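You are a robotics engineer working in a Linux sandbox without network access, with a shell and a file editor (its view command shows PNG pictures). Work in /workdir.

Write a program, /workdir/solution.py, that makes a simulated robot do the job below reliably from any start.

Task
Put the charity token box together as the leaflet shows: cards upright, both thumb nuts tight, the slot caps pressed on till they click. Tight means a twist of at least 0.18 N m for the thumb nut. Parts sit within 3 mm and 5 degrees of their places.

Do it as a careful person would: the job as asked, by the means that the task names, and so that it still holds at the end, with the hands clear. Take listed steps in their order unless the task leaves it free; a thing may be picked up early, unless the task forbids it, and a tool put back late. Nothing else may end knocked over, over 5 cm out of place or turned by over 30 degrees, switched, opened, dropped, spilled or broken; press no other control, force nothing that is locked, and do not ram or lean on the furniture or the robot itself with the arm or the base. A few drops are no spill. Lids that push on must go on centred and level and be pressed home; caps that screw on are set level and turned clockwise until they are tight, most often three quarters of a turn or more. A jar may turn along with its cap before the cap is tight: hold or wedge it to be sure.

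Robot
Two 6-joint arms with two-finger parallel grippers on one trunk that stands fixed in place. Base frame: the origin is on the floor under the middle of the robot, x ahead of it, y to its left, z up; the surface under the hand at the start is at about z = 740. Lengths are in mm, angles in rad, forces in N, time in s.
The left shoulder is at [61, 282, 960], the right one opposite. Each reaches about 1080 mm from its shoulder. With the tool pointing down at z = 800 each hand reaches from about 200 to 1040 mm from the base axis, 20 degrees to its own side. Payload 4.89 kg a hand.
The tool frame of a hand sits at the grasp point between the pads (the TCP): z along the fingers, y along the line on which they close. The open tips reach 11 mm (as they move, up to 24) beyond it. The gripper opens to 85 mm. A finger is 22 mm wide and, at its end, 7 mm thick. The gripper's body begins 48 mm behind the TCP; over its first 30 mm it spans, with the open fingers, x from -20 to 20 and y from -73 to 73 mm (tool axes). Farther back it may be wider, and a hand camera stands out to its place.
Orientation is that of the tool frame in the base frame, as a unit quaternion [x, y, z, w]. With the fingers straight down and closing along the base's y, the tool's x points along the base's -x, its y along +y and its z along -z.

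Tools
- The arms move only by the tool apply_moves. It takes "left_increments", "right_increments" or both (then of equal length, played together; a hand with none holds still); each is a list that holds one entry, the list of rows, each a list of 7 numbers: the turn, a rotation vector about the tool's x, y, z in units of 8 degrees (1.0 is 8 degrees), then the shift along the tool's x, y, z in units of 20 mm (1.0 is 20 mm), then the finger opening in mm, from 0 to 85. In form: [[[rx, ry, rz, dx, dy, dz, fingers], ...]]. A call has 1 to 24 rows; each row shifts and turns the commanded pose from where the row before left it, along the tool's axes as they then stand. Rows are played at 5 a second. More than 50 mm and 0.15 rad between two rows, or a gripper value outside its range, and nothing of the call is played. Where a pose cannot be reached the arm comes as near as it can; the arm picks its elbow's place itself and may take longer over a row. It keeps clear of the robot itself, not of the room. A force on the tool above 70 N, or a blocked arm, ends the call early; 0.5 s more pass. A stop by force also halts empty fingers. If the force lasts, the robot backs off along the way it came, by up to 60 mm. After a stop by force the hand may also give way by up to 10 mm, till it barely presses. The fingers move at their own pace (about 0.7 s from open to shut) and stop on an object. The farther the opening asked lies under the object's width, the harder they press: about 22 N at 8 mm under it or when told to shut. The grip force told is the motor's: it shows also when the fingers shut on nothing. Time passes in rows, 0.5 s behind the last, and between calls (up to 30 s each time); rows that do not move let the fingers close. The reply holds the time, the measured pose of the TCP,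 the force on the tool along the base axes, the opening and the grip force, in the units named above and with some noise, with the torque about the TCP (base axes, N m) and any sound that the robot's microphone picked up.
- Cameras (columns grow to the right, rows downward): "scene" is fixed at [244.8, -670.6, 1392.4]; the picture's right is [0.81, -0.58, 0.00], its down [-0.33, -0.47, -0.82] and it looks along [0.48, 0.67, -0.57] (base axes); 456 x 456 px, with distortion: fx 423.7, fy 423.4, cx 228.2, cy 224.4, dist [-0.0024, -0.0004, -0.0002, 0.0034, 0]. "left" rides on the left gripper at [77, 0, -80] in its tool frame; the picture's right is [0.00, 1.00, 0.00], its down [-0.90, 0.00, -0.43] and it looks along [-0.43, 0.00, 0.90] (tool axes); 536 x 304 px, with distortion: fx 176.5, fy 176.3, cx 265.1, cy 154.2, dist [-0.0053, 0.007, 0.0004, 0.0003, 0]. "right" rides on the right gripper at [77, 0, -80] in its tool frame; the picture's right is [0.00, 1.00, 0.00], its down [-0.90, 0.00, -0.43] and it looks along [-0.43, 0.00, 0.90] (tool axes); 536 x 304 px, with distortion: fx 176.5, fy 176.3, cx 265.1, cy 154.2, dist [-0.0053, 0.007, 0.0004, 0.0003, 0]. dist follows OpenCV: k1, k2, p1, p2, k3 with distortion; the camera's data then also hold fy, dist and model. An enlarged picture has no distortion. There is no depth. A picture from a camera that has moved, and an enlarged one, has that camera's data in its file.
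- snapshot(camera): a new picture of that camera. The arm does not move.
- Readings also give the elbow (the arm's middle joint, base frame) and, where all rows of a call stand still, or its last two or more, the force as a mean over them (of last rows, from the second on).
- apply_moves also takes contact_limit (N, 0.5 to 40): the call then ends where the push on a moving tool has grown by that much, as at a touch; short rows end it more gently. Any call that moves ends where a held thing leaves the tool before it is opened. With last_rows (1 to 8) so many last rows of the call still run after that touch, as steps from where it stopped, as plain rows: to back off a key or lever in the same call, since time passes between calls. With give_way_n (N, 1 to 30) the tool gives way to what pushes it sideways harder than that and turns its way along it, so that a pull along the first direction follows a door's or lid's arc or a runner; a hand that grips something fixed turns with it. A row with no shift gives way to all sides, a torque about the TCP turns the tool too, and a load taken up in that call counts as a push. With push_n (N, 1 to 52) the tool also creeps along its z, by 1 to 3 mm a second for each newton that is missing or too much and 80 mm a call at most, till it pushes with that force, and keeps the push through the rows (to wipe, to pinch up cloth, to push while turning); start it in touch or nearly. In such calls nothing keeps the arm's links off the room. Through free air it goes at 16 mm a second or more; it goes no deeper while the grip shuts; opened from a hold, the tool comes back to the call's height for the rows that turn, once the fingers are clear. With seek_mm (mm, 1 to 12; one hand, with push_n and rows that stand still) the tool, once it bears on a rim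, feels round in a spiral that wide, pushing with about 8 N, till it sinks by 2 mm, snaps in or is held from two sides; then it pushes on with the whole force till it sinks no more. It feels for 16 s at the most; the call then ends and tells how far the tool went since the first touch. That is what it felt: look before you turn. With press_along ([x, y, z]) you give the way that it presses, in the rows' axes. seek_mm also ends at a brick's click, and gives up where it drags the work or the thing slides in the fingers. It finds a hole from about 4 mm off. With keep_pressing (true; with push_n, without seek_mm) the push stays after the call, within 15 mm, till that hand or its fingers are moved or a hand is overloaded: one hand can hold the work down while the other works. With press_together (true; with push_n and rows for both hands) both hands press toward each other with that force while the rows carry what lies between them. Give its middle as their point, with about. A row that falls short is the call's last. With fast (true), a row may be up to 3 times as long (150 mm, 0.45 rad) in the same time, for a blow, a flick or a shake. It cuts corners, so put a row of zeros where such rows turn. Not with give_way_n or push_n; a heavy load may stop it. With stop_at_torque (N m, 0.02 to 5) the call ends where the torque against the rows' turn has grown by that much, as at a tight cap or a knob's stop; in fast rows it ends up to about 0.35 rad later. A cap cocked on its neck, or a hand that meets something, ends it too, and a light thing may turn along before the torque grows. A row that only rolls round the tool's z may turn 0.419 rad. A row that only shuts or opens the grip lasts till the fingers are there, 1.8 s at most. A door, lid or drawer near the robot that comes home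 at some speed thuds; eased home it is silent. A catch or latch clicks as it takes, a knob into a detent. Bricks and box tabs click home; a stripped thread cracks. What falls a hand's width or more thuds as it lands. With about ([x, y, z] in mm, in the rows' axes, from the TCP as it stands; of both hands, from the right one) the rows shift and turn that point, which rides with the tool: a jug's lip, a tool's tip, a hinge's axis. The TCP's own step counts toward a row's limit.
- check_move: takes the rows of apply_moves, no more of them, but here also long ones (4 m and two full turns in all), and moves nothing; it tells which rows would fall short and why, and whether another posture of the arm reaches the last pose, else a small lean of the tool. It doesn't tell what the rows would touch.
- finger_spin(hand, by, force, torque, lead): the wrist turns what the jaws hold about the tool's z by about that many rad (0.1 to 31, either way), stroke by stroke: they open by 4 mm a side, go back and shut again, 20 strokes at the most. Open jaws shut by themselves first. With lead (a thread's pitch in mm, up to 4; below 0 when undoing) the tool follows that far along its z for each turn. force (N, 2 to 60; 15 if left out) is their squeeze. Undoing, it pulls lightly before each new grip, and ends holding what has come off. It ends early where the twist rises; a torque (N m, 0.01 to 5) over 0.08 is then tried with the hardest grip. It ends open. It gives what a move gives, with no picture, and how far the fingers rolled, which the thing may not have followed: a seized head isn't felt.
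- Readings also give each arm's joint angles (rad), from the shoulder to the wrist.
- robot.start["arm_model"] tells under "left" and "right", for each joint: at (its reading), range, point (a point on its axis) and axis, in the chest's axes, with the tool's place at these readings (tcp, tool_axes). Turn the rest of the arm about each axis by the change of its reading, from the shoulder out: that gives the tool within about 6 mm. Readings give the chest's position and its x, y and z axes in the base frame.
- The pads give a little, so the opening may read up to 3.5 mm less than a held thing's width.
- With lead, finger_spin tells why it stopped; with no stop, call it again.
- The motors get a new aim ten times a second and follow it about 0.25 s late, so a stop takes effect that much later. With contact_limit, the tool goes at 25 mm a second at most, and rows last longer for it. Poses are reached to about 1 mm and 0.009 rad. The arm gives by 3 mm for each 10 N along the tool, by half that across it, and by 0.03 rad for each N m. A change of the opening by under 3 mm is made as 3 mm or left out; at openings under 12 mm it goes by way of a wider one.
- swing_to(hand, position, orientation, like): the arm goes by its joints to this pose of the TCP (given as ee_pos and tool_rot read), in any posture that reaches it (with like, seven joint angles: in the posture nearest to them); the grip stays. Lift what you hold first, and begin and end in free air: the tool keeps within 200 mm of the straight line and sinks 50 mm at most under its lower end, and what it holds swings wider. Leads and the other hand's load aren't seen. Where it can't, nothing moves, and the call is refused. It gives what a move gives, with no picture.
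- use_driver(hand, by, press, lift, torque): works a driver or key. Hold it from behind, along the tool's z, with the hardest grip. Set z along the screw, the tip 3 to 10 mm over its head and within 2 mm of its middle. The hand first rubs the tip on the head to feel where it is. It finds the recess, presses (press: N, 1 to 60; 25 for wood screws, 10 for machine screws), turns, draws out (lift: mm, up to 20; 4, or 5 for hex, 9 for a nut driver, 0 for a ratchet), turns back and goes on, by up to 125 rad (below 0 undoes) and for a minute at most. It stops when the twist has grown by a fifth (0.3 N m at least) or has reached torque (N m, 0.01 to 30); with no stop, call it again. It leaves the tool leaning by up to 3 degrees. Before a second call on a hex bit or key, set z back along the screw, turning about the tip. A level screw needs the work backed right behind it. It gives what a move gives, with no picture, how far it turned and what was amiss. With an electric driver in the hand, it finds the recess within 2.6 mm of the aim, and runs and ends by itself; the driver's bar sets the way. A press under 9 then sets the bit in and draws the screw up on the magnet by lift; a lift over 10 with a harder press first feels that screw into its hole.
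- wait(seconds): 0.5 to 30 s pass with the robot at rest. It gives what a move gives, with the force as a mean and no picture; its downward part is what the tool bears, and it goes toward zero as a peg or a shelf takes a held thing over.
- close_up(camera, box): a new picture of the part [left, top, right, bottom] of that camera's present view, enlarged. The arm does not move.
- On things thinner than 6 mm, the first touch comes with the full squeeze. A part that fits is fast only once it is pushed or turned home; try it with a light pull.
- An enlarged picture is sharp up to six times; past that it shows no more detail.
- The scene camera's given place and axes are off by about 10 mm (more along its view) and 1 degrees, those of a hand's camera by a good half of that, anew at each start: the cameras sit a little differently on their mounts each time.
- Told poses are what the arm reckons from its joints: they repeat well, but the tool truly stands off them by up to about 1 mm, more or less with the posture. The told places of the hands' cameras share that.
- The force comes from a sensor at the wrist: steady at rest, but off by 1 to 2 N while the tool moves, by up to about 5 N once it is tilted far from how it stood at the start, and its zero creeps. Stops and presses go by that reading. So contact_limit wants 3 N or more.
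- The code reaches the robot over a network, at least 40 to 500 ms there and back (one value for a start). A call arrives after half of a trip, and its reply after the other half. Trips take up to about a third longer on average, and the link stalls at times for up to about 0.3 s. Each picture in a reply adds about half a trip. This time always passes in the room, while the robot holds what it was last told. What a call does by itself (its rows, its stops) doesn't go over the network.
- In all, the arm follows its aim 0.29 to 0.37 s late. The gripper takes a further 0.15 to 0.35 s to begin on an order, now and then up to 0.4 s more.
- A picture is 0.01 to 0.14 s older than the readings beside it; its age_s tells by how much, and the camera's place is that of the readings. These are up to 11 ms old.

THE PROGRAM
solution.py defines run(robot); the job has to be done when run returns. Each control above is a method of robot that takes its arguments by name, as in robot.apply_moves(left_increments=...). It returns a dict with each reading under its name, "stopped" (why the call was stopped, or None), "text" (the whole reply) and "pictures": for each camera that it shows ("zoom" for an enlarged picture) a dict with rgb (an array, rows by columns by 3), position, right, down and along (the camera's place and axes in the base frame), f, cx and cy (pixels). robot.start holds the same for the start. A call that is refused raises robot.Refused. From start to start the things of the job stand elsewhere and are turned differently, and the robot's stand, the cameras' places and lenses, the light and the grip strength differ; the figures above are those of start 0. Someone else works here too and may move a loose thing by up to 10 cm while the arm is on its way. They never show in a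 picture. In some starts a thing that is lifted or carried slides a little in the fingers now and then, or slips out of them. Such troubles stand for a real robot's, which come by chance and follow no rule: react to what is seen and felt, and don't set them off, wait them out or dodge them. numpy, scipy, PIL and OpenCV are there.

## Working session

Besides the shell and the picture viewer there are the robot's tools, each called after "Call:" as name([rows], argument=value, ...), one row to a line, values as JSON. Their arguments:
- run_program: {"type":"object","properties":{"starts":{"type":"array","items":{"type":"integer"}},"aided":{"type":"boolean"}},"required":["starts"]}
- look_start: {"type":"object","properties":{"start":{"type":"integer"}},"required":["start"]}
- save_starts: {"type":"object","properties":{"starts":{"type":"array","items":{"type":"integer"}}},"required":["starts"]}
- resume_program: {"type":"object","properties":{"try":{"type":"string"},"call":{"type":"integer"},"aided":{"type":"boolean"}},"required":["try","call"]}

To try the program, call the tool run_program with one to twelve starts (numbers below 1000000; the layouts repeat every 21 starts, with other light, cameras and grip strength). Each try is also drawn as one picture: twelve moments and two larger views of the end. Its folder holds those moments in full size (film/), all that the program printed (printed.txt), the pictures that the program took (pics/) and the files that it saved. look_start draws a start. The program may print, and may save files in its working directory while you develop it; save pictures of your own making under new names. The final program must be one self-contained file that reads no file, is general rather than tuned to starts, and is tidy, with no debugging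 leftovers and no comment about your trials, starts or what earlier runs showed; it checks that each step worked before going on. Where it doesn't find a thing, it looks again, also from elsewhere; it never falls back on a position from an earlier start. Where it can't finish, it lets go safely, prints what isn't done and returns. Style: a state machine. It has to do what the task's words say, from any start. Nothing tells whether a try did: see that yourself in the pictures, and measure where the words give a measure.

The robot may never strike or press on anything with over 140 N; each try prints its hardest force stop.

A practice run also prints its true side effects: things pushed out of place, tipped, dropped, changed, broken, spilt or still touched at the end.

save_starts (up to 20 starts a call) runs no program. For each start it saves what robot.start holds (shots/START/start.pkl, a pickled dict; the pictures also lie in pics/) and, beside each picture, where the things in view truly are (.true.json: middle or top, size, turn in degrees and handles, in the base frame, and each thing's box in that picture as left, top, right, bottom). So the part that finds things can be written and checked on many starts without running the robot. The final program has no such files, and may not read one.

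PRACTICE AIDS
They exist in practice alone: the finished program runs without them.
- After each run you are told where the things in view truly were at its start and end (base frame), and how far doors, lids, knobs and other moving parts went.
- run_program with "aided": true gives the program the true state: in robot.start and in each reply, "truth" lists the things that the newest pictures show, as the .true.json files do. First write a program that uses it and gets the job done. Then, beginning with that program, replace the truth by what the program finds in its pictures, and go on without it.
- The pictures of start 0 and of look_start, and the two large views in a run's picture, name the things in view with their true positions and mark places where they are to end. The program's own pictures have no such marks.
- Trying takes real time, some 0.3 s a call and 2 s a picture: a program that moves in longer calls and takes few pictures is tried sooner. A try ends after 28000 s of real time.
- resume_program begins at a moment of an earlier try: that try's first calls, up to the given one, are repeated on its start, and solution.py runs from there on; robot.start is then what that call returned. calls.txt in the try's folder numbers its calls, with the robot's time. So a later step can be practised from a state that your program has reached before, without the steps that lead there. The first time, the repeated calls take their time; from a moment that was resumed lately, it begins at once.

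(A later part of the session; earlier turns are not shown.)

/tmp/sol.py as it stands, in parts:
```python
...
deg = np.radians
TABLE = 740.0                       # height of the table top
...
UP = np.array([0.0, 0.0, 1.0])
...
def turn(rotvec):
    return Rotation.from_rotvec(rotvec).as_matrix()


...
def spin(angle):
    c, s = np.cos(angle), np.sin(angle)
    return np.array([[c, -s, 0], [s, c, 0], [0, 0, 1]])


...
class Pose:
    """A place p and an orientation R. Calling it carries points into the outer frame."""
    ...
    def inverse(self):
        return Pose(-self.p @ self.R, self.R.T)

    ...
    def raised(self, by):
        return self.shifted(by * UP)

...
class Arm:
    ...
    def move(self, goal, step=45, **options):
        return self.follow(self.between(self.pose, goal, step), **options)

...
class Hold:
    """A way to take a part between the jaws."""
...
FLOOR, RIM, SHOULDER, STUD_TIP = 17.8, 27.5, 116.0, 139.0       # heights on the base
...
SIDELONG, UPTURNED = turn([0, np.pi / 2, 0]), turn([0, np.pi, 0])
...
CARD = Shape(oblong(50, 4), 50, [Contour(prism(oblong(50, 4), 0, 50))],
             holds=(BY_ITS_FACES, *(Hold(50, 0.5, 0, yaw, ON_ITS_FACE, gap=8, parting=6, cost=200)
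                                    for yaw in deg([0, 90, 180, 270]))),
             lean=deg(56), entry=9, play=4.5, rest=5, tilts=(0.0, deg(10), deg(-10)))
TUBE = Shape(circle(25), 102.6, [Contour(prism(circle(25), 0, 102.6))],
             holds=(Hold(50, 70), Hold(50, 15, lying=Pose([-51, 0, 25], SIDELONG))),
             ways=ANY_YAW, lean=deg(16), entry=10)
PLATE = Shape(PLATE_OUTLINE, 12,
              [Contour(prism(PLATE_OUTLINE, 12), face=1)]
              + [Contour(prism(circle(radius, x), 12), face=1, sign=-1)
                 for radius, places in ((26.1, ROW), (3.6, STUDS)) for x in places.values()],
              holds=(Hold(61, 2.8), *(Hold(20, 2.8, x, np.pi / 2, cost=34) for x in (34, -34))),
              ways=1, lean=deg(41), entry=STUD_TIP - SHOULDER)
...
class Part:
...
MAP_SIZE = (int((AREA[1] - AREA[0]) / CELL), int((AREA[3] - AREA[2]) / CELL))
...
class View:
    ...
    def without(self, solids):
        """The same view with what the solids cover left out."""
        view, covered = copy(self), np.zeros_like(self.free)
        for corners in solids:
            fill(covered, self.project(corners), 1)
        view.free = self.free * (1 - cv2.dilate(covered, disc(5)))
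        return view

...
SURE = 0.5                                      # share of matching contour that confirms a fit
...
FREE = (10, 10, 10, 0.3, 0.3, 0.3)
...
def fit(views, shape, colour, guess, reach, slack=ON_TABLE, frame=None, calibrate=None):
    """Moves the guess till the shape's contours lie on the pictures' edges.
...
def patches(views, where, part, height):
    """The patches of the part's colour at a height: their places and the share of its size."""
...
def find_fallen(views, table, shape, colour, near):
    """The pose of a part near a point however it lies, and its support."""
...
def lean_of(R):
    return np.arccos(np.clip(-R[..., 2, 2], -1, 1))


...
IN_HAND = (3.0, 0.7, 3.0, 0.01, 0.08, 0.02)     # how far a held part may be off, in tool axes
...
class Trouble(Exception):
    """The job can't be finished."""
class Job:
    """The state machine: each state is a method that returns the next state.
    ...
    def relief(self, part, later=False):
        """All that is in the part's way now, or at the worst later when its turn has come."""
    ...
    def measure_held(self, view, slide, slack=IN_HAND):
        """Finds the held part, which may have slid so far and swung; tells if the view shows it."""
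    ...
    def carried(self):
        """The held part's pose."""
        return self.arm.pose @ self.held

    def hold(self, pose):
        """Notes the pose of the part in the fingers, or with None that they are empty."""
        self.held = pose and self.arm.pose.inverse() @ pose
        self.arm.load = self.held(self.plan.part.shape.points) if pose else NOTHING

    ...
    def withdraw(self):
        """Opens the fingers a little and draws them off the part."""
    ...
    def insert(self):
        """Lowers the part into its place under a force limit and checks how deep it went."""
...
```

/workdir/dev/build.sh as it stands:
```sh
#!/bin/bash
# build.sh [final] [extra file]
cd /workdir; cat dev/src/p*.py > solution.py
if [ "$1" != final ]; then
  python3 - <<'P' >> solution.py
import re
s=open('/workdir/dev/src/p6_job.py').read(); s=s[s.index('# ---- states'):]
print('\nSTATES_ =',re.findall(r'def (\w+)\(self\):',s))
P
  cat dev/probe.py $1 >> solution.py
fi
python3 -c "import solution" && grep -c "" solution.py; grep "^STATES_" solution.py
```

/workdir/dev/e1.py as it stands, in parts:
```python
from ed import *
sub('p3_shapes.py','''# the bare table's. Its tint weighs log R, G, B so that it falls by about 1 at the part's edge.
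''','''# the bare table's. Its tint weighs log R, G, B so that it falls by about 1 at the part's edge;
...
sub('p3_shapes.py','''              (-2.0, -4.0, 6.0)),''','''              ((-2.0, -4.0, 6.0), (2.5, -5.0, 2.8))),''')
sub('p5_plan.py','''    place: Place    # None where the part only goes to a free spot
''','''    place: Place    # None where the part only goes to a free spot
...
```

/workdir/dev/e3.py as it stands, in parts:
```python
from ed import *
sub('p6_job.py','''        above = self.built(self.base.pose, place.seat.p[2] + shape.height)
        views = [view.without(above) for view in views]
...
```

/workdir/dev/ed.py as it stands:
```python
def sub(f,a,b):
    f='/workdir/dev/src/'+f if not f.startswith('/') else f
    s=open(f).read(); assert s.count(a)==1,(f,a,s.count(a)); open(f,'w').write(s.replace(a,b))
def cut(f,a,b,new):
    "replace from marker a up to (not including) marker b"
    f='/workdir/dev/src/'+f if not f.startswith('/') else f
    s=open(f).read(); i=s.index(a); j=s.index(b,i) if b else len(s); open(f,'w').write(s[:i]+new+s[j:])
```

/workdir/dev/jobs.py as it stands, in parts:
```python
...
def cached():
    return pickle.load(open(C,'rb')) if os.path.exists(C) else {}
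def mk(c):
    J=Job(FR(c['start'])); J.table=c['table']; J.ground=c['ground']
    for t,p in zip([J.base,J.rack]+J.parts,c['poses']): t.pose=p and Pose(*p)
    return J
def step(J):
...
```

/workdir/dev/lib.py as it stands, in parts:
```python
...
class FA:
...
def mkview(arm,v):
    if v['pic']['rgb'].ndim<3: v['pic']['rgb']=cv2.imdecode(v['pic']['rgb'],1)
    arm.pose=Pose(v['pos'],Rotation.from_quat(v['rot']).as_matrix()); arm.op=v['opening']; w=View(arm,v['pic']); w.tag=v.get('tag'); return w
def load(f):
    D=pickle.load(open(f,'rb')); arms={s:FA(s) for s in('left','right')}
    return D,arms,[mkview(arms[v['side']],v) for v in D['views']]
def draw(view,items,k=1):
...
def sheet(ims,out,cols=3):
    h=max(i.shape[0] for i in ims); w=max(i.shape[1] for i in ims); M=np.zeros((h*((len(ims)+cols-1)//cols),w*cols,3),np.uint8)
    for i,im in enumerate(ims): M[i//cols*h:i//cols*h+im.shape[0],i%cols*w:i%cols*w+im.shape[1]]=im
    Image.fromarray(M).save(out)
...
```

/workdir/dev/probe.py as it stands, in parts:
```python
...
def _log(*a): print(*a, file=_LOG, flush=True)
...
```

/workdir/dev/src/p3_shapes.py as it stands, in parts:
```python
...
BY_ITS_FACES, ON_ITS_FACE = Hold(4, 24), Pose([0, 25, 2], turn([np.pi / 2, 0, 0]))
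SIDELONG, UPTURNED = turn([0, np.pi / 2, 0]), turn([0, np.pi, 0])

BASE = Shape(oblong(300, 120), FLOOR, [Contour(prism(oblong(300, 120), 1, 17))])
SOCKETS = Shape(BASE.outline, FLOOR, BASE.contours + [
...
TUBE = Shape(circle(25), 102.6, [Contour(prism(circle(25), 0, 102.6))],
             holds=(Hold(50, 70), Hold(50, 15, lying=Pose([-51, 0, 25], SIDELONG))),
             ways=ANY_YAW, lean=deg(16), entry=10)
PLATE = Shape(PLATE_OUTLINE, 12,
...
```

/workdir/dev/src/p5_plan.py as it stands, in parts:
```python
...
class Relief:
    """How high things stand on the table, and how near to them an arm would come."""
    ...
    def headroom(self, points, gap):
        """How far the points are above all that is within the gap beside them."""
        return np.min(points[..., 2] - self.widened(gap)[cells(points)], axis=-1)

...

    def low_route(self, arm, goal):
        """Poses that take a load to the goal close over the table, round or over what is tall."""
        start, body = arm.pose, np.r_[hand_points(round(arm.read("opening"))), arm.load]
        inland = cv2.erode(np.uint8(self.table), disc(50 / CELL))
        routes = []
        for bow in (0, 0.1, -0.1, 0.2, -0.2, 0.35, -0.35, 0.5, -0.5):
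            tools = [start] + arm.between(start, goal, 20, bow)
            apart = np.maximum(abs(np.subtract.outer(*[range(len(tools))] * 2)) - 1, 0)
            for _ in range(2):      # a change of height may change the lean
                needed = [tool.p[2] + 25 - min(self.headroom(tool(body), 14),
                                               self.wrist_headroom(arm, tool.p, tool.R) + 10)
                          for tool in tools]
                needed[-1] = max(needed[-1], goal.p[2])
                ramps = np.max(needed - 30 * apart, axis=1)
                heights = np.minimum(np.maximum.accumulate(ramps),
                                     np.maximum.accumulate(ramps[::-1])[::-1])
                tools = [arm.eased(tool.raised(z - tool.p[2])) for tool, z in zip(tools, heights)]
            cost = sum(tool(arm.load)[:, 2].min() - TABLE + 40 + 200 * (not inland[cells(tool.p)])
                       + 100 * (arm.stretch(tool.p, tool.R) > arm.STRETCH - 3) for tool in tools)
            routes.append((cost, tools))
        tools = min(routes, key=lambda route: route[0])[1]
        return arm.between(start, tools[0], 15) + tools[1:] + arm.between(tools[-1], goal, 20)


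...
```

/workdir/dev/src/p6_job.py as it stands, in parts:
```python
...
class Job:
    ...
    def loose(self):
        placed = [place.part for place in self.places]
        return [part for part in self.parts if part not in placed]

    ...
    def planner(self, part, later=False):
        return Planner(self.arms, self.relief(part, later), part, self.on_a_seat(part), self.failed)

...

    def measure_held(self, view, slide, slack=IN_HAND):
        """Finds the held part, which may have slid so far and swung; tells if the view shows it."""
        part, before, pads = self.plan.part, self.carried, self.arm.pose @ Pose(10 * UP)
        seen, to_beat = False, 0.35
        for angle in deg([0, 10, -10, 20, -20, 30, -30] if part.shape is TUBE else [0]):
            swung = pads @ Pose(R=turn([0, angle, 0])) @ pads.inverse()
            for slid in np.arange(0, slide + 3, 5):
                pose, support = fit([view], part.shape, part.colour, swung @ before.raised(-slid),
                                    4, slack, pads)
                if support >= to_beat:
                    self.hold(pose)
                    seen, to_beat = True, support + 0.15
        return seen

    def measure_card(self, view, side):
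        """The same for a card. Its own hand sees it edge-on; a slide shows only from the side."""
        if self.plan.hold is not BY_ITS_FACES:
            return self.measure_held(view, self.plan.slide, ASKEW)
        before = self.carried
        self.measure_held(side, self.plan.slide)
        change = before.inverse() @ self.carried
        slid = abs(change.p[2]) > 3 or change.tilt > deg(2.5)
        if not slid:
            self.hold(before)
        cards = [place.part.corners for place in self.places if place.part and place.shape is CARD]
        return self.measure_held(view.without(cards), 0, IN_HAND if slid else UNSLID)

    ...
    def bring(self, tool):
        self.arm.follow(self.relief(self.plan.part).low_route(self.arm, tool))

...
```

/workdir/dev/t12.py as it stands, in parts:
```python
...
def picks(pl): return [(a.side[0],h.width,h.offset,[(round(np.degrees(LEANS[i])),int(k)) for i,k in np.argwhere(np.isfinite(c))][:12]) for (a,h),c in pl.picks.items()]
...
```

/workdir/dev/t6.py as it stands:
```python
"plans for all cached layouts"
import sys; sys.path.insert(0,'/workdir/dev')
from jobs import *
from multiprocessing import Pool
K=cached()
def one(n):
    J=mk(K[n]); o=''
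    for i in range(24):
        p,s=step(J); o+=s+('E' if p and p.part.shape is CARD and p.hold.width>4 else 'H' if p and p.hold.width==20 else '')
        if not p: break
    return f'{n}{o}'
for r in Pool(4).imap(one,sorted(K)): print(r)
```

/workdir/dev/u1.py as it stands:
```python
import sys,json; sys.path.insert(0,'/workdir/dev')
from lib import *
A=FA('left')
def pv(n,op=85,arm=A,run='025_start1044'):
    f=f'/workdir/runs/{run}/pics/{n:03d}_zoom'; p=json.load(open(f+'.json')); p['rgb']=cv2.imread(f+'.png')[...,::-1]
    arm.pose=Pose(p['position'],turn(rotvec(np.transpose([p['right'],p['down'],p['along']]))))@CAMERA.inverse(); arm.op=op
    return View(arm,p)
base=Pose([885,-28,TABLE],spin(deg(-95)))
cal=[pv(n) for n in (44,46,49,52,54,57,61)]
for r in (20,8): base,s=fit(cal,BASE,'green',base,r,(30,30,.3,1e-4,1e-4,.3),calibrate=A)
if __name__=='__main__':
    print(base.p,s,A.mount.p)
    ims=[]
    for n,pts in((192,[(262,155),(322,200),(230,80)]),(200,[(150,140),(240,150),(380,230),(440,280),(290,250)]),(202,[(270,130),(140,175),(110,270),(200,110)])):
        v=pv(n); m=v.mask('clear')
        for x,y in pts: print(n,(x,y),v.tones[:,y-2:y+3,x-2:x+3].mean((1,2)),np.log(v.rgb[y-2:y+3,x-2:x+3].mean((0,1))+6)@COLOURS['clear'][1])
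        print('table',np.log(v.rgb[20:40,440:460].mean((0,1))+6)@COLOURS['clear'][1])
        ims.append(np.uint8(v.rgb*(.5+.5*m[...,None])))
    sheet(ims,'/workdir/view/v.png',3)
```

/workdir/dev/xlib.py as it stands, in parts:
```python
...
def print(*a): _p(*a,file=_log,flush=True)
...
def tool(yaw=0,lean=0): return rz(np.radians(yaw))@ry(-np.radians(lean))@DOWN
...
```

```bash
cd /workdir/dev; cat > u5.py <<'E'
from u1 import *
from types import SimpleNamespace as NS
def held(view,guess):
    J=Job.__new__(Job); J.arm=view.arm; view.arm.pose=view.tool; J.plan=NS(part=Part(TUBE,'clear')); J.hold(guess)
    t=time.time(); seen=J.measure_held(view,32.6); return seen,J.carried,time.time()-t
ims=[]
v=pv(180,op=50); print(v.tool.p,np.degrees(lean_of(v.tool.R)))
seat=base@Pose([0,18,FLOOR]); g=seat.raised(28); print(g.p)
s,p,t=held(v,g); print(s,p(TUBE.middle)-g(TUBE.middle),np.degrees(p.tilt),t); ims.append(draw(v,[(TUBE,'clear',p)]))
R=[]
for d in sorted(glob.glob('/workdir/runs/02[0-4]*')):
    try: D=pickle.load(open(d+'/data.pkl','rb'))
    except Exception as e: continue
    arms={s:FA(s) for s in('left','right')}
    for s,(p,Q) in D['mounts'].items(): arms[s].mount=Pose(p,Q)
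    done=set()
    for f in D['fits']:
        if f['shape']!='TUBE' or f['state'] not in('align','set_down') or tuple(f['views']) in done: continue
        done.add(tuple(f['views'])); V=[mkview(arms[D['views'][i]['side']],D['views'][i]) for i in f['views']]
        T=[np.array(t['centre']) for t in D['views'][f['views'][-1]].get('truth') or [] if 'tube' in t['name']]; g=Pose(*f['guess'])
        if not T: continue
        c=min(T,key=lambda c:np.linalg.norm(c-g(TUBE.middle)))
        s,p,t=held(V[0],g); e=p(TUBE.middle)-c; R.append([s,np.linalg.norm(e[:2]),abs(e[2]),np.degrees(p.tilt),t])
        if np.linalg.norm(c-g(TUBE.middle))>3 or not s or np.linalg.norm(e)>2.5:
            print(d[-12:],f['state'],s,'true',c-g(TUBE.middle),'err',e,np.degrees(p.tilt)); ims.append(draw(V[0],[(TUBE,'clear',p)]))
R=np.array(R); print(len(R),np.percentile(R,[0,50,90,100],axis=0),sep='\n'); sheet(ims[:6],'/workdir/view/v.png',3)
E
time python3 u5.py
```

```text
[901.73 -29.58 883.07] 14.981268997676588
[903.71 -30.02 785.97]
True [ -4.09  11.8  -27.09] 10.466067175530677 0.47399020195007324
s/020_start0 align True true [ 0.69 -0.06 -6.29] err [-0.01 -0.66 -0.57] 1.1372972929758682
/020_start16 align True true [  1.4    0.08 -25.1 ] err [-0.95 -0.48  0.64] 2.4416840750910693
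/020_start19 align True true [-0.16 -0.12 -9.2 ] err [ 0.09 -0.2  -0.19] 0.6705603122973668
s/021_start8 align True true [ -0.63   0.54 -24.72] err [ 1.29 -1.39  0.37] 2.4338579660393416
/022_start17 align True true [ -2.84   0.38 -23.4 ] err [ 1.12 -0.28  1.21] 0.848914653898336
/023_start17 align True true [-0.18  0.77 -4.  ] err [-0.07 -0.94  0.16] 1.1155263165525668
/023_start57 align True true [ 0.14  2.63 -1.71] err [ 0.55 -1.73  0.99] 0.4852149632888676
/023_start78 set_down True true [  0.26   0.89 -25.22] err [-0.3   0.27  0.49] 0.7244949993398739
024_start120 set_down True true [  0.94   1.94 -24.21] err [-0.08 -0.76  1.24] 1.4066489044199884
/024_start49 align True true [ 0.16  0.56 -3.21] err [0.07 0.24 0.05] 1.9733676636696964
/024_start49 align True true [  0.54   0.66 -28.91] err [-0.4  -1.04 -0.01] 3.5278053163478735
/024_start49 align True true [  0.4   -0.52 -11.91] err [ 0.21 -0.11  0.41] 1.021824008968575
/024_start49 align True true [-0.16  0.32 -4.2 ] err [ 0.29 -0.2   0.57] 0.5940760968061422
/024_start50 align True true [ 0.46 -0.89 -3.1 ] err [ 0.03 -0.34  0.  ] 1.0923748735716579
/024_start58 set_down True true [ 1.97 -2.6  -0.87] err [-1.51  1.22  1.12] 2.21863166233955
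169
[[1.   0.07 0.   0.04 0.4 ]
 [1.   0.73 0.48 0.47 0.45]
 [1.   1.38 1.03 1.07 0.48]
 [1.   1.94 1.85 3.53 0.5 ]]
real	1m18.479s
user	1m18.406s
sys	0m0.220s
```

View /workdir/view/v.png

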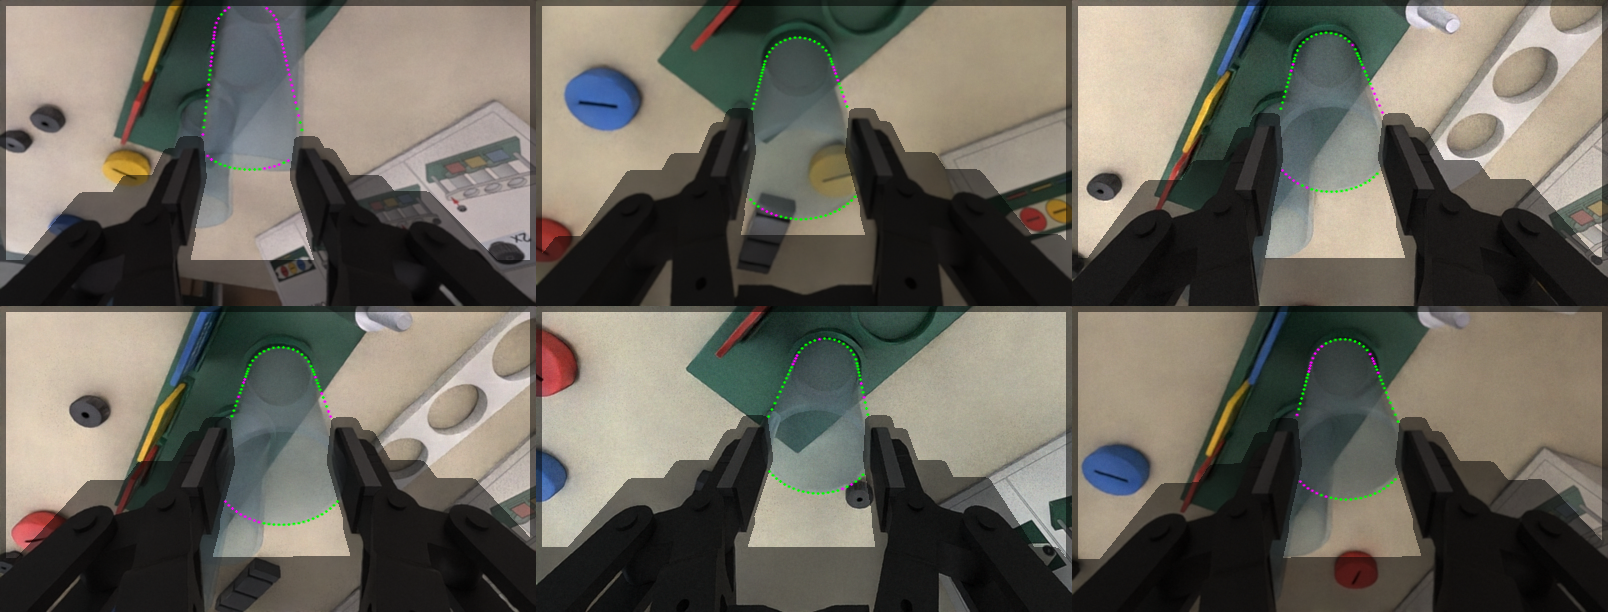

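```bash
cd /workdir/dev; cat > u6.py <<'E'
from u1 import *
v=pv(180,op=50); seat=base@Pose([0,18,FLOOR]); g=seat.raised(28); pads=v.tool@Pose(10*UP); F=[]
for a in range(-60,61,10):
    sw=pads@Pose(R=turn([0,deg(a),0]))@pads.inverse()
    r=[fit([v],TUBE,'clear',sw@g.raised(-s),4,IN_HAND,pads) for s in range(0,45,5)]; F+=r
    print(a,np.array([x[1] for x in r]))
F.sort(key=lambda f:-f[1]); ims=[]
for p,s in F[:2]:
    print(s,np.degrees(p.tilt),p.p-seat.p); ims.append(draw(v,[(TUBE,'clear',p)]))
p,s=F[0]
for r in (8,4): p,s=fit([v],TUBE,'clear',p,r,FREE,pads)
print(s,np.degrees(p.tilt),p.p-seat.p); ims.append(draw(v,[(TUBE,'clear',p)]))
ims.append(np.uint8(v.rgb)); ims.append(cv2.imread('/workdir/runs/025_start1044/pics/179_zoom.png')[...,::-1])
sheet(ims,'/workdir/view/v.png',3)
E
python3 u6.py
```

```text
-60 [0.06 0.04 0.02 0.   0.   0.02 0.   0.02 0.02]
-50 [0.08 0.04 0.   0.   0.02 0.   0.07 0.07 0.04]
-40 [0.04 0.04 0.02 0.07 0.11 0.07 0.07 0.05 0.04]
-30 [0.02 0.06 0.06 0.15 0.08 0.08 0.02 0.   0.05]
-20 [0.1  0.07 0.07 0.18 0.09 0.07 0.05 0.05 0.08]
-10 [0.16 0.07 0.12 0.2  0.15 0.11 0.13 0.19 0.18]
0 [0.29 0.24 0.26 0.29 0.24 0.22 0.27 0.28 0.25]
10 [0.27 0.3  0.3  0.22 0.19 0.37 0.32 0.27 0.31]
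20 [0.26 0.35 0.31 0.25 0.19 0.4  0.2  0.3  0.25]
30 [0.2  0.16 0.19 0.26 0.25 0.22 0.21 0.16 0.17]
40 [0.16 0.2  0.25 0.26 0.25 0.28 0.15 0.17 0.18]
50 [0.22 0.19 0.27 0.32 0.29 0.3  0.33 0.18 0.19]
60 [0.38 0.39 0.39 0.45 0.45 0.49 0.52 0.49 0.36]
0.5205479452054794 60.099434007388176 [-45.57  85.04  56.02]
0.49333333333333335 60.37919045051744 [-47.85  89.32  53.9 ]
0.4927536231884058 44.3059189162708 [-22.95  65.54  35.58]
```

View /workdir/view/v.png

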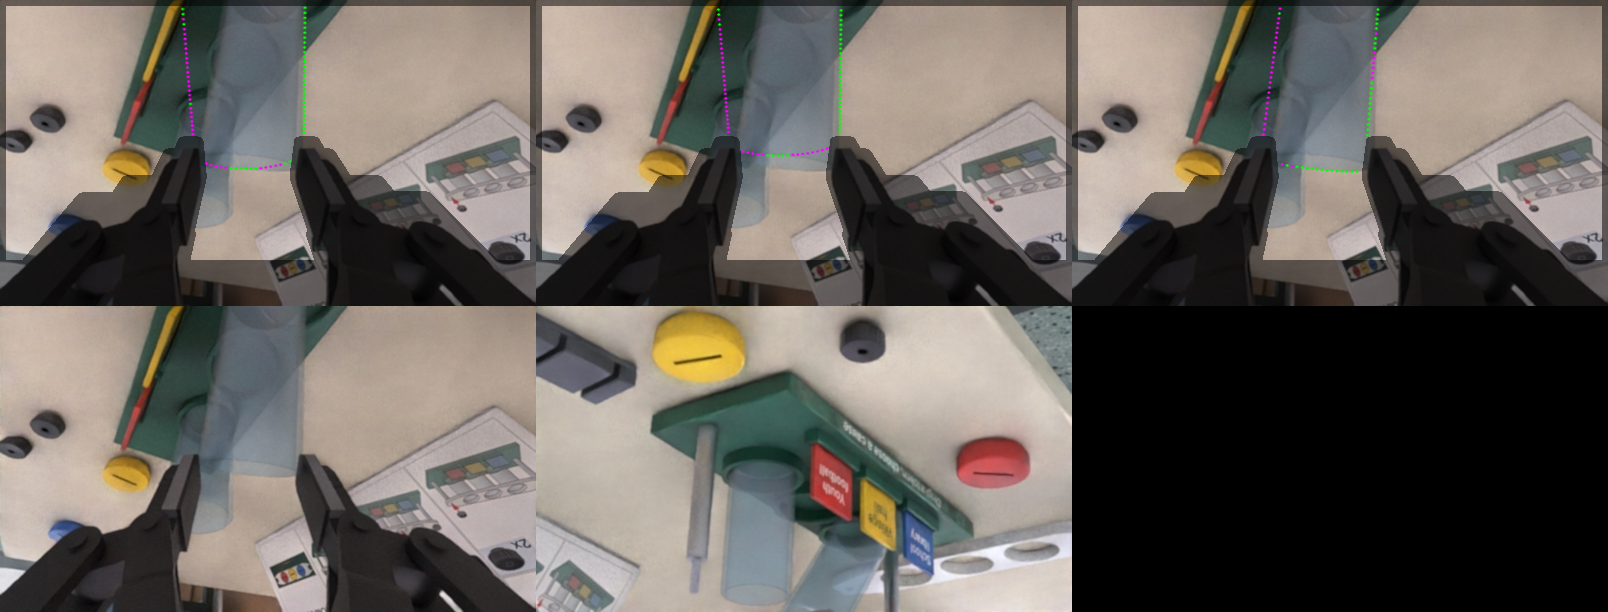

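```bash
cd /workdir/dev; cat > e4.py <<'E'
from ed import *
cut('p6_job.py','    def measure_held(','    def measure_card(','''    def measure_held(self, view, slide, slack=IN_HAND):
        """Finds the held part, which may have slid so far down; tells if the view shows it."""
        part, before, pads = self.plan.part, self.carried, self.arm.pose @ Pose(10 * UP)
        seen, to_beat = False, 0.35 if part.shape is CARD else SURE
        for slid in np.arange(0, slide + 3, 5):
            pose, support = fit([view], part.shape, part.colour, before.raised(-slid), 4, slack, pads)
            if support >= to_beat:
                self.hold(pose)
                seen, to_beat = True, support + 0.15
        return seen

''')
sub('p6_job.py','''            pose, support = fit([view], part.shape, part.colour, before.raised(-slid), 4, slack, pads)
''','''            guess = before.raised(-slid)
            pose, support = fit([view], part.shape, part.colour, guess, 4, slack, pads)
''')
sub('p5_plan.py','''    def low_route(self, arm, goal):
        """Poses that take a load to the goal close over the table, round or over what is tall."""
''','''    def low_route(self, arm, goal, slide):
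        """Poses that take a load to the goal close over the table, round or over what is tall.

        The load stays clear of the things even if it slides so far down in the fingers.
        """
        things = Relief(self.table, self.heights + max(slide - 21, 0) * (self.heights > TABLE), [])
''')
sub('p5_plan.py','min(self.headroom(tool(body), 14),','min(things.headroom(tool(body), 14),')
sub('p6_job.py','low_route(self.arm, tool))','low_route(self.arm, tool, self.plan.slide))')
E
python3 e4.py; python3 u5.py | tail -22
cat > u7.py <<'E'
from u1 import *
import jobs
K=jobs.cached(); J=jobs.mk(K[15])
for i in range(12):
    p,s=jobs.step(J); print(s,end='')
    if p.place and p.part.shape is TUBE: break
print(); print(J.base.pose.p,base.p,np.degrees([J.base.pose.yaw,base.yaw]))
seat=base@Pose([68,18,FLOOR]); others=[seat(TUBE.corners)]
table=np.ones(MAP_SIZE[::-1],bool)
wide=[pv(n).without(others) for n in (192,194,196)]
pa=patches(wide,table,Part(TUBE,'clear'),TABLE); pt=min(pa,key=lambda p:np.linalg.norm(p[0]-base.p))[0]
views=[pv(n).without(others) for n in (200,202,204)]
p,s=find_fallen(views,table,TUBE,'clear',pt); print(base.inverse()(p(TUBE.middle)),np.degrees(p.tilt),s)
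t=[q for q in J.loose() if q.shape is TUBE]
t[0].pose=p
print({(a.side,h.depth):np.min(c) for (a,h),c in J.planner(t[0]).picks.items()})
for i in range(6):
    q,s=jobs.step(J); print(s,q and q.part is t[0])
    if not q: break
E
python3 u7.py
```

```text
[903.71 -30.02 785.97]
False [0. 0. 0.] 0.00015543839675648748 0.0670766830444336
s/020_start0 align True true [ 0.69 -0.06 -6.29] err [-0.01 -0.66 -0.57] 1.13729729302971
/020_start16 align True true [  1.4    0.08 -25.1 ] err [-0.95 -0.48  0.64] 2.441684075092413
/020_start19 align True true [-0.16 -0.12 -9.2 ] err [ 0.09 -0.2  -0.19] 0.6705603123522638
s/021_start8 align True true [ -0.63   0.54 -24.72] err [ 1.29 -1.39  0.37] 2.4338579660941657
/022_start17 align True true [ -2.84   0.38 -23.4 ] err [ 1.12 -0.28  1.21] 0.8489146538343635
/023_start17 align True true [-0.18  0.77 -4.  ] err [-0.07 -0.94  0.16] 1.1155263165548541
/023_start57 align True true [ 0.14  2.63 -1.71] err [ 0.55 -1.73  0.99] 0.48521496328060487
/023_start78 set_down True true [  0.26   0.89 -25.22] err [-0.3   0.27  0.49] 0.7244949993041557
024_start120 set_down True true [  0.94   1.94 -24.21] err [-0.08 -0.76  1.24] 1.4066489044407187
/024_start49 align True true [ 0.16  0.56 -3.21] err [0.07 0.24 0.05] 1.9733676637009154
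/024_start49 align True true [  0.54   0.66 -28.91] err [-0.4  -1.04 -0.01] 3.527805316340017
/024_start49 align True true [  0.4   -0.52 -11.91] err [ 0.21 -0.11  0.41] 1.021824008962511
/024_start49 align True true [-0.16  0.32 -4.2 ] err [ 0.29 -0.2   0.57] 0.5940760967748531
/024_start50 align True true [ 0.46 -0.89 -3.1 ] err [ 0.03 -0.34  0.  ] 1.0923748735653185
/024_start58 set_down True true [ 1.97 -2.6  -0.87] err [-1.51  1.22  1.12] 2.218631662486777
169
[[1.   0.07 0.   0.04 0.06]
 [1.   0.73 0.48 0.47 0.06]
 [1.   1.38 1.03 1.07 0.06]
 [1.   1.94 1.85 3.53 0.07]]
 carR0(18) carR0(9) carR0(21) RELAY:clear0L0(7) tubR0(8)
[884.71 -27.68 740.  ] [885.78 -28.4  740.17] [-94.83 -95.16]
[-25.07   0.6   53.31] 87.92415094981423 0.8950437317784257
{}
 tubL15(25) False
 => scan None
```

```bash
cd /workdir/dev; cat > u8.py <<'E'
"tubes lying on the base: is there a way to fetch them?"
import sys; sys.path.insert(0,'/workdir/dev')
from jobs import *
from multiprocessing import Pool
K=cached(); H=TUBE.holds; L=H[1].lying
OPT={0:H,1:H+(Hold(50,19,lying=L,gap=6,cost=60),),2:H+tuple(Hold(50,19,x,lying=L,gap=6,cost=60) for x in (-30,0,30)),
 3:H+tuple(Hold(50,19,x,lying=L,gap=6,cost=60) for x in (-30,30))}
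def one(seed):
    r=np.random.default_rng(seed); TUBE.holds=H; J=mk(K[seed%20]); n=r.integers(3)
    while sum(bool(p.part) for p in J.places)<3+n: step(J)
    t=[q for q in J.loose() if q.shape is TUBE][0]; rel=J.relief(t)
    for k in range(2000):
        t.pose=J.base.pose@Pose([r.uniform(-110,110),r.uniform(-20,45),52.5],spin(r.uniform(0,6.28))@SIDELONG)@Pose(-TUBE.middle)
        if rel.headroom(t.pose(TUBE.points),0)>-1: break
    o=[]
    for k,h in OPT.items():
        TUBE.holds=h; o.append(bool(J.planner(t).picks))
    return o
if __name__=='__main__':
    a=np.array(Pool(3).map(one,range(60))); print(a.mean(0))
E
time python3 u8.py
cat >> u7.py <<'E'
import u8
for k,h in u8.OPT.items():
    TUBE.holds=h; t[0].pose=p; print(k,{(a.side,h.depth,h.offset):np.min(c) for (a,h),c in J0.planner(t[0]).picks.items()})
E
sed -i 's/^for i in range(6):/J0=J\nfor i in range(0):/' u7.py; python3 u7.py
```

```text
[0.57 0.62 0.93 0.93]
 carR0(18) carR0(9) carR0(21) RELAY:clear0L0(7) tubR0(8)
[884.71 -27.68 740.  ] [885.78 -28.4  740.17] [-94.83 -95.16]
[-25.07   0.6   53.31] 87.92415094981423 0.8950437317784257
{}
0 {}
1 {('left', 19, 0.0): np.float64(25.107865648476356)}
2 {('left', 19, -30): np.float64(15.56693303985851), ('left', 19, 0): np.float64(25.107865648476356), ('right', 19, -30): np.float64(15.158761046036352)}
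3 {('left', 19, -30): np.float64(15.56693303985851), ('right', 19, -30): np.float64(15.158761046036352)}
real	0m53.970s
user	1m42.093s
sys	0m3.177s
```

```bash
cd /workdir/dev; cat > e5.py <<'E'
from ed import *
sub('p3_shapes.py','''             holds=(Hold(50, 70), Hold(50, 15, lying=Pose([-51, 0, 25], SIDELONG))),
''','''             holds=(Hold(50, 70), Hold(50, 15, lying=ON_ITS_SIDE),
                    *(Hold(50, 19, x, lying=ON_ITS_SIDE, gap=6, cost=60) for x in (-27, 0, 27))),
''')
sub('p3_shapes.py','''SIDELONG, UPTURNED = turn([0, np.pi / 2, 0]), turn([0, np.pi, 0])
''','''SIDELONG, UPTURNED = turn([0, np.pi / 2, 0]), turn([0, np.pi, 0])
ON_ITS_SIDE = Pose([-51, 0, 25], SIDELONG)
''')
E
python3 e5.py; sed -i 's/^OPT=.*/OPT={0:H}/; /^ 3:H/d' u8.py; time python3 u8.py; time python3 t6.py | cut -c1-260; cat probe.py; ls *.py
```

```text
[0.93]
0 carR0(15) carR5(14) carR0(9) tubL0(7) tubL0(8) tubL0(8) plaL0(35) nutL0(19) nutR0(19) capL0(12) capR5(19) capR0(8) => finish
1 carR0(10) carR0(8) carR5(18) tubL0(8) tubL10(20) RELAY:clear0L25(32) tubL0(8) RELAY:white0L0(50)H plaR15(51) nutL0(20) nutR0(19) capR15(31) capR5(14) capR0(8) => finish
2 carR0(13) carR0(9) carR5(20) tubL0(7) tubL0(8) tubL0(8) RELAY:white0L0(45)H plaL15(46) nutL0(20) RELAY:black0R20(35) nutR0(19) capR15(32) capL0(20) capR0(12) => finish
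3 carR0(14) carR0(9) carR0(9) tubL10(17) tubL0(12) tubL0(9) RELAY:white0L0(44)H plaR0(25) nutL0(20) nutR0(18) RELAY:blue0R30(43) capL0(8) capR0(8) capR0(8) => finish
4 carR0(13) carR0(8) carR0(9) tubR0(8,3s) tubL0(7) tubL0(8) plaL5(63) nutL0(19) nutR0(19) capR0(9) capR0(8) capR0(8) => finish
5 carL10(23) carL15(25) carL0(13) tubL0(7) tubL0(8) tubL0(9) plaL0(24) nutL0(19) nutL0(21) capL15(32) RELAY:yellow0R25(33) capL0(8) RELAY:red0L30(46) capL0(9) => finish
6 carR0(14) carR0(8) carR0(13) tubL0(7) tubL0(7) tubL0(8) plaL5(60) nutL0(20) RELAY:black0R5(20) nutR0(19) capL5(15) capR0(7) capR0(9) => finish
7 carR0(14) carR0(8) carR10(23) RELAY:red0R30(47) tubR0(8) tubL10(18) RELAY:clear0L20(30) tubL0(11) plaL20(81) nutL0(20) RELAY:black0R30(47) nutR0(19) capR5(14) capR0(9) capR0(8) => finish
8 carR20(29) carR0(12) carR0(9) RELAY:black0L30(49) tubL0(9) tubL0(9) RELAY:clear0L25(32) tubL0(8) plaL20(91) nutL0(19) RELAY:black0R25(38) nutR0(22) capL10(27) capR15(35) capL5(16) => finish
9 carR0(14) carR0(9) carR20(33) tubL15(25) tubL10(20) RELAY:clear0L30(42) tubL5(13) RELAY:white0L0(50)H plaR10(42) nutL0(22) nutR0(20) capR15(30) capR5(16) capR15(56) => finish
10 carL0(16) carR0(9) carL20(33) tubL0(7) tubL0(7) tubL0(9) plaL0(23) nutL0(19) RELAY:black0R25(33) nutL0(19) capL5(18) capL0(7) capR5(23) => finish
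11 carR0(10) carR0(9) carR15(28) tubL0(9) tubL0(7) tubL0(8) RELAY:white0L0(46)H plaL0(24) nutL0(19) RELAY:black0R25(40) nutR0(19) capR10(23) capR0(11) capR0(9) => finish
12 carR0(9) carR0(8) carR10(18) tubL0(7) tubL0(8) tubL5(14) plaR15(48) nutL0(19) nutR0(34) capR0(10) capR0(8) capR0(7) => finish
13 carR0(10) carR0(9) carR0(9) tubL0(7) tubL0(7) tubL0(7) plaL0(48) nutL0(19) RELAY:black0R10(19) nutR0(19) capL0(8) capR0(9) capR0(9) => finish
14 carR0(10) carR0(8) carR0(12) RELAY:black0L0(10) tubL0(7) tubL0(8) tubL5(17) plaL0(48) nutL0(19) nutR0(19) capR10(22) capR0(11) capR0(7) => finish
15 carR0(18) carR0(9) carR0(21) RELAY:clear0L0(7,4s) tubR0(8) tubL15(25) RELAY:clear0L20(31) tubL10(19) RELAY:white0L0(11) plaL35(82) nutL0(26) nutR0(19) capR15(34) capR10(32) capR0(13) => finish
16 carR0(9) carR0(8) carL40(55) tubL0(7) tubL0(7) tubL0(7) plaL15(48) nutL0(19) nutR0(18) capR0(10) capR0(7) capR10(25) => finish
17 carR0(13) carR0(8) carR0(8) tubR0(8) tubL0(9) RELAY:clear0L35(44) tubL0(8) RELAY:white0L0(44)H plaL15(47) RELAY:black0R0(6) nutL0(19) RELAY:black0R50(80) nutR0(19) capL0(9) capR0(12) capR15(43) => finish
18 carR0(9) carR0(8) carR15(23) tubL10(17) tubL15(27) RELAY:clear0R25(35) tubL0(8) plaL5(31) nutL0(19) RELAY:black0R15(23) nutR0(19) capR5(15) capR0(9) capR0(9) => finish
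19 carR0(13) carR0(9) carR5(14) RELAY:white0L15(75)H tubL0(7) tubL0(8) tubL0(8) plaR15(47) nutL0(19) nutR0(18) capR15(29) capR5(16) capR0(7) => finish


# ======================================================================== dev probe (not final)
import pickle as _pk, time as _time, traceback as _tb, os as _os
np.set_printoptions(precision=2, suppress=True, linewidth=200)
_LOG = None; _S = dict(n=0, job=None, truth={}, fits=[], views=[], quiet=0)
def _log(*a): print(*a, file=_LOG, flush=True)
_call = Link.call
def _lcall(self, name, **k):
    _S['n'] += 1
    t0 = _time.time(); s0 = self.reading['time_s']
    r = _call(self, name, **k)
    a = _S.setdefault('cost', {}).setdefault(name + ('+' + sorted(k)[-1] if 'push_n' in k else ''), [0, 0, 0]); a[0] += 1; a[1] += round(_time.time() - t0); a[2] += round(self.reading['time_s'] - s0)
    if r.get('truth'): _S['truth'] = r['truth']
    side = k.get('hand') or ('left' if 'left_increments' in k else 'right')
    if name != 'close_up' and (r.get('stopped') or r.get('heard') or name != 'apply_moves' or len(k) > 1):
        extra = ' | '.join(l for l in r['text'].split('\n') if not l.startswith(('time_s', 'left_', 'right_', 'chest', 'left joints', 'right joints', 'truth')))
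        extra = extra.replace('the force on the tool changed by as much as was asked; the commanded pose now lies on the row\'s line, as far along as the tool got', 'TOUCH')
        _log(f"    #{_S['n']} {name} t={r['time_s']} {[x for x in k if not x.endswith('increments')]} p={r[side+'_ee_pos']} F={r[side+'_force']} T={r[side+'_torque']} op={r[side+'_opening']} {extra[:400]}")
    return r
Link.call = _lcall
_vinit = View.__init__
def _vi(self, arm, picture):
    _vinit(self, arm, picture); self.n = _S['n']; self.idx = len(_S['views'])
    _S['views'].append(dict(n=self.n, side=arm.side, pic={**picture, 'rgb': cv2.imencode('.jpg', np.uint8(picture['rgb']), [cv2.IMWRITE_JPEG_QUALITY, 99, cv2.IMWRITE_JPEG_SAMPLING_FACTOR, cv2.IMWRITE_JPEG_SAMPLING_FACTOR_444])[1]}, pos=arm.read('ee_pos'), rot=arm.read('tool_rot'), opening=arm.read('opening'), truth=_S['truth'], state=_S.get('state')))
View.__init__ = _vi
_NAMES = {v: k for k, v in list(globals().items()) if isinstance(v, Shape)}
def _rel(a, b, axes=None):
    A = np.eye(3) if axes is None else axes
    return f"d={(a.p - b.p) @ A} r={np.degrees(rotvec(a.R @ b.R.T) @ A)}"
def _true(shape, colour, pose):
    key = {'CARD': colour + ' cause', 'CAP': colour + ' slot', 'TUBE': 'tube', 'NUT': 'nut', 'PLATE': 'plate', 'BASE': 'base', 'SOCKETS': 'base', 'RACK': 'rack'}[_NAMES[shape]]
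    c = pose([0, 0, 69.5 if shape in (BASE, SOCKETS) else shape.height / 2]); T = [t for t in _S['truth'] if key in t['name']]
    if not T: return ''
    t = min(T, key=lambda t: np.linalg.norm(c - t['centre']))
    return f" TRUE-est={(t['centre'] - c).round(1)} yaw{np.degrees(wrap(deg(t['yaw']) - pose.yaw, np.pi)) * (not shape.round):.1f} tilt{t['tilt']}"
_fit = fit
def fit(views, shape, colour, guess, reach, slack=ON_TABLE, frame=None, calibrate=None):
    pose, s = _fit(views, shape, colour, guess, reach, slack, frame, calibrate)
    if not _S['quiet']:
        _log(f"    fit {_NAMES[shape]} {colour} #{views[-1].n} sup={s:.2f} at={pose.p} {_rel(pose, guess, frame and frame.R)}{_true(shape, colour, pose)}" + (f" mount {calibrate.mount.p} {rotvec(calibrate.mount.R) * 1e3}" if calibrate else ''))
        _S['fits'].append(dict(views=[v.idx for v in views], shape=_NAMES[shape], colour=colour, guess=(guess.p, guess.R), pose=(pose.p, pose.R), reach=reach, slack=slack, frame=frame and (frame.p, frame.R), support=s, state=_S.get('state')))
    return pose, s
def _quiet(f):
    def g(*a, **k):
        _S['quiet'] += 1
        try: return f(*a, **k)
        finally: _S['quiet'] -= 1
    return g
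def _nm(p): return f"{_NAMES[p.shape]} {p.colour}"
_notice = _quiet(Job.notice)
def _n(self, views, parts):
    before = {p: p.pose for p in parts}
    seen = _notice(self, views, parts)
    for p in parts:
        if p in seen and before[p] and np.linalg.norm(p.pose.p - before[p].p) > 3: _log(f"    MOVED {_nm(p)} {before[p].p} -> {p.pose.p} tilt {np.degrees(p.pose.tilt):.0f}{_true(p.shape, p.colour, p.pose)}")
        if p not in seen and (not p.pose or any(v.shows(p.middle) for v in views)): _log(f"    {'UNSEEN' if len(views) > 1 or p is self.plan.part else 'unseen'} {_nm(p)} {p.pose and p.pose.p}{p.pose and _true(p.shape, p.colour, p.pose)}")
    return seen
Job.notice = _n
_ff = _quiet(find_fallen)
def find_fallen(views, table, shape, colour, near):
    t0 = _time.process_time(); pose, s = _ff(views, table, shape, colour, near)
    _log(f"    FALLEN {_NAMES[shape]} {colour} #{views[-1].n} near {near} sup={s:.2f} mid={pose(shape.middle)} tilt {np.degrees(pose.tilt):.0f} cpu {_time.process_time() - t0:.1f}{_true(shape, colour, pose)}")
    _S['fits'].append(dict(views=[v.idx for v in views], shape=_NAMES[shape], colour=colour, near=near, guess=(pose.p, pose.R), pose=(pose.p, pose.R), support=s, state='fallen'))
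    return pose, s
_pa = patches
def patches(*a):
    r = _pa(*a); _log('    patches', [(p.round().tolist(), round(float(s), 2)) for p, s in r][:12]); return r
_lr = Relief.low_route
def _route(self, arm, goal):
    t0 = _time.process_time(); r = _lr(self, arm, goal); h = [t(arm.load)[:, 2].min() - TABLE for t in r]
    _log(f"    route {len(r)} rows, heights {np.int32(h[::3]).tolist()} cpu {_time.process_time() - t0:.1f}"); return r
Relief.low_route = _route
_follow = Arm.follow
def _fo(self, poses, **k):
    r = _follow(self, poses, **k); e = np.linalg.norm(self.pose.p - poses[-1].p)
    if not r and e > 3: _log(f"    SHORT {self.side} by {e:.0f} of {poses[-1].p}")
    return r
Arm.follow = _fo
def _wrap(name):
    f = getattr(Job, name)
    def g(self):
        _S['job'] = self; _S['state'] = name; t0 = _time.process_time()
        if name != 'choose': _log(f"  [{name}] #{_S['n']} t={self.link.reading['time_s']}")
        if name == 'search' and _S['truth']:
            key = {'CARD': 'cause', 'CAP': 'slot', 'TUBE': 'tube', 'NUT': 'nut', 'PLATE': 'plate'}[_NAMES[self.lost.shape]]
            _log('    TRUTH', _nm(self.lost), [(t['name'][:4], t['centre'], t['yaw'], t['tilt']) for t in _S['truth'] if key in t['name']])
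        r = f(self)
        if name == 'choose' and r.__name__ == 'locate':
            p = self.plan; t = p.part.pose @ p.grip
            _log(f"== {p.place.name if p.place else 'RELAY ' + _nm(p.part) + ' to ' + str(p.goal.p[:2]) + ' tilt %.0f' % np.degrees(p.goal.tilt)} from {p.part.pose.p} {p.arm.side} lean {np.degrees(lean_of(t.R)):.0f}/{np.degrees(lean_of((p.goal @ p.turn @ p.grip).R)):.0f} w {p.hold.width} cost {p.cost:.0f} cpu {_time.process_time() - t0:.1f}")
        if name == 'choose' and r.__name__ == 'scan': _log(f"== NOPLAN {self.place.name} cpu {_time.process_time() - t0:.1f}")
        return r
    g.__name__ = name; setattr(Job, name, g)
for _name in STATES_: _wrap(_name)
_run = run
def run(robot):
    global _LOG
    _LOG = open('log.txt', 'w'); t0 = _time.time()
    try: _run(robot)
    except Exception: _log(_tb.format_exc()); print('CRASH', _tb.format_exc()[-600:])
    j = _S['job']; _log(f"END t={j.link.reading['time_s']} calls={_S['n']} views={len(_S['views'])} real={_time.time() - t0:.0f} cpu={_time.process_time():.0f} undone={[p.name for p in j.places if not p.done]}"); _log('COST', _S['cost'])
    _pk.dump(dict(views=_S['views'], fits=_S['fits'], mounts={a.side: (a.mount.p, a.mount.R) for a in j.arms}, start={k: v for k, v in robot.start.items()}), open('data.pkl', 'wb'))
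b1.py
b2.py
b3.py
ba.py
c1.py
c2.py
c3.py
c5.py
c6.py
c7.py
c8.py
col.py
d1.py
d2.py
e1.py
e2.py
e3.py
e4.py
e5.py
ed.py
final_v5.py
i1.py
jobs.py
lib.py
mont.py
n1.py
n2.py
n3.py
off.py
pl.py
pm.py
probe.py
rect.py
s1.py
s2.py
s3.py
s4.py
shape.py
shape2.py
shape3.py
st.py
sup.py
t1.py
t10.py
t11.py
t12.py
t2.py
t3.py
t4.py
t5.py
t6.py
t7.py
t8.py
t9.py
tab.py
tab2.py
u1.py
u2.py
u3.py
u4.py
u5.py
u6.py
u7.py
u8.py
v.py
v2.py
x1.py
x2.py
x3.py
x4.py
x5.py
x6.py
x7.py
x8.py
xlib.py
real	0m55.244s
user	1m43.316s
sys	0m3.183s

real	0m57.611s
user	1m48.287s
sys	0m3.767s
```

```bash
cd /workdir/dev; sed -i 's/def _route(self, arm, goal):/def _route(self, arm, *a):/; s/r = _lr(self, arm, goal)/r = _lr(self, arm, *a)/' probe.py
cat > x9.py <<'E'

# practice: one tube counts as unseen in the fingers, and one is tipped over on the base
_X = dict(unseen=False, tipped=False)
_mh = Job.measure_held
def _m(self, *a):
    r = _mh(self, *a)
    if self.plan.part.shape is TUBE and self.plan.place and not _X['unseen']:
        _X['unseen'] = True; _log('    FORCED UNSEEN'); return False
    return r
Job.measure_held = _m
_ins = Job.insert
def insert(self):
    if self.place is self.places[4] and not _X['tipped']:
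        _X['tipped'] = True; _log('    FORCED TIP')
        r = np.random.default_rng(int(abs(self.base.pose.p[0]))); way = self.base.pose.R @ spin(r.uniform(-.45, .45)) @ [-1, 0, 0]
        foot = Pose(self.plan.goal.p + 14 * UP + 5 * way)
        goal = foot @ Pose(R=turn(np.cross(UP, way) * deg(36))) @ Pose(-25 * way, self.carried.R)
        self.arm.move(goal @ self.held.inverse(), step=5)
        self.withdraw()
        return self.check
    return _ins(self)
Job.insert = insert
_loc = Job.locate
def locate(self):
    if self.place.shape is PLATE: raise Trouble('practice ends here')
    return _loc(self)
Job.locate = locate
E
./build.sh dev/x9.py
```

```text
1845
STATES_ = ['survey', 'calibrate', 'take_stock', 'choose', 'locate', 'inspect', 'scan', 'search', 'pick', 'carry', 'set_down', 'align', 'insert', 'tighten', 'unscrew', 'check', 'straighten', 'press', 'reverse_plate', 'finish']
```

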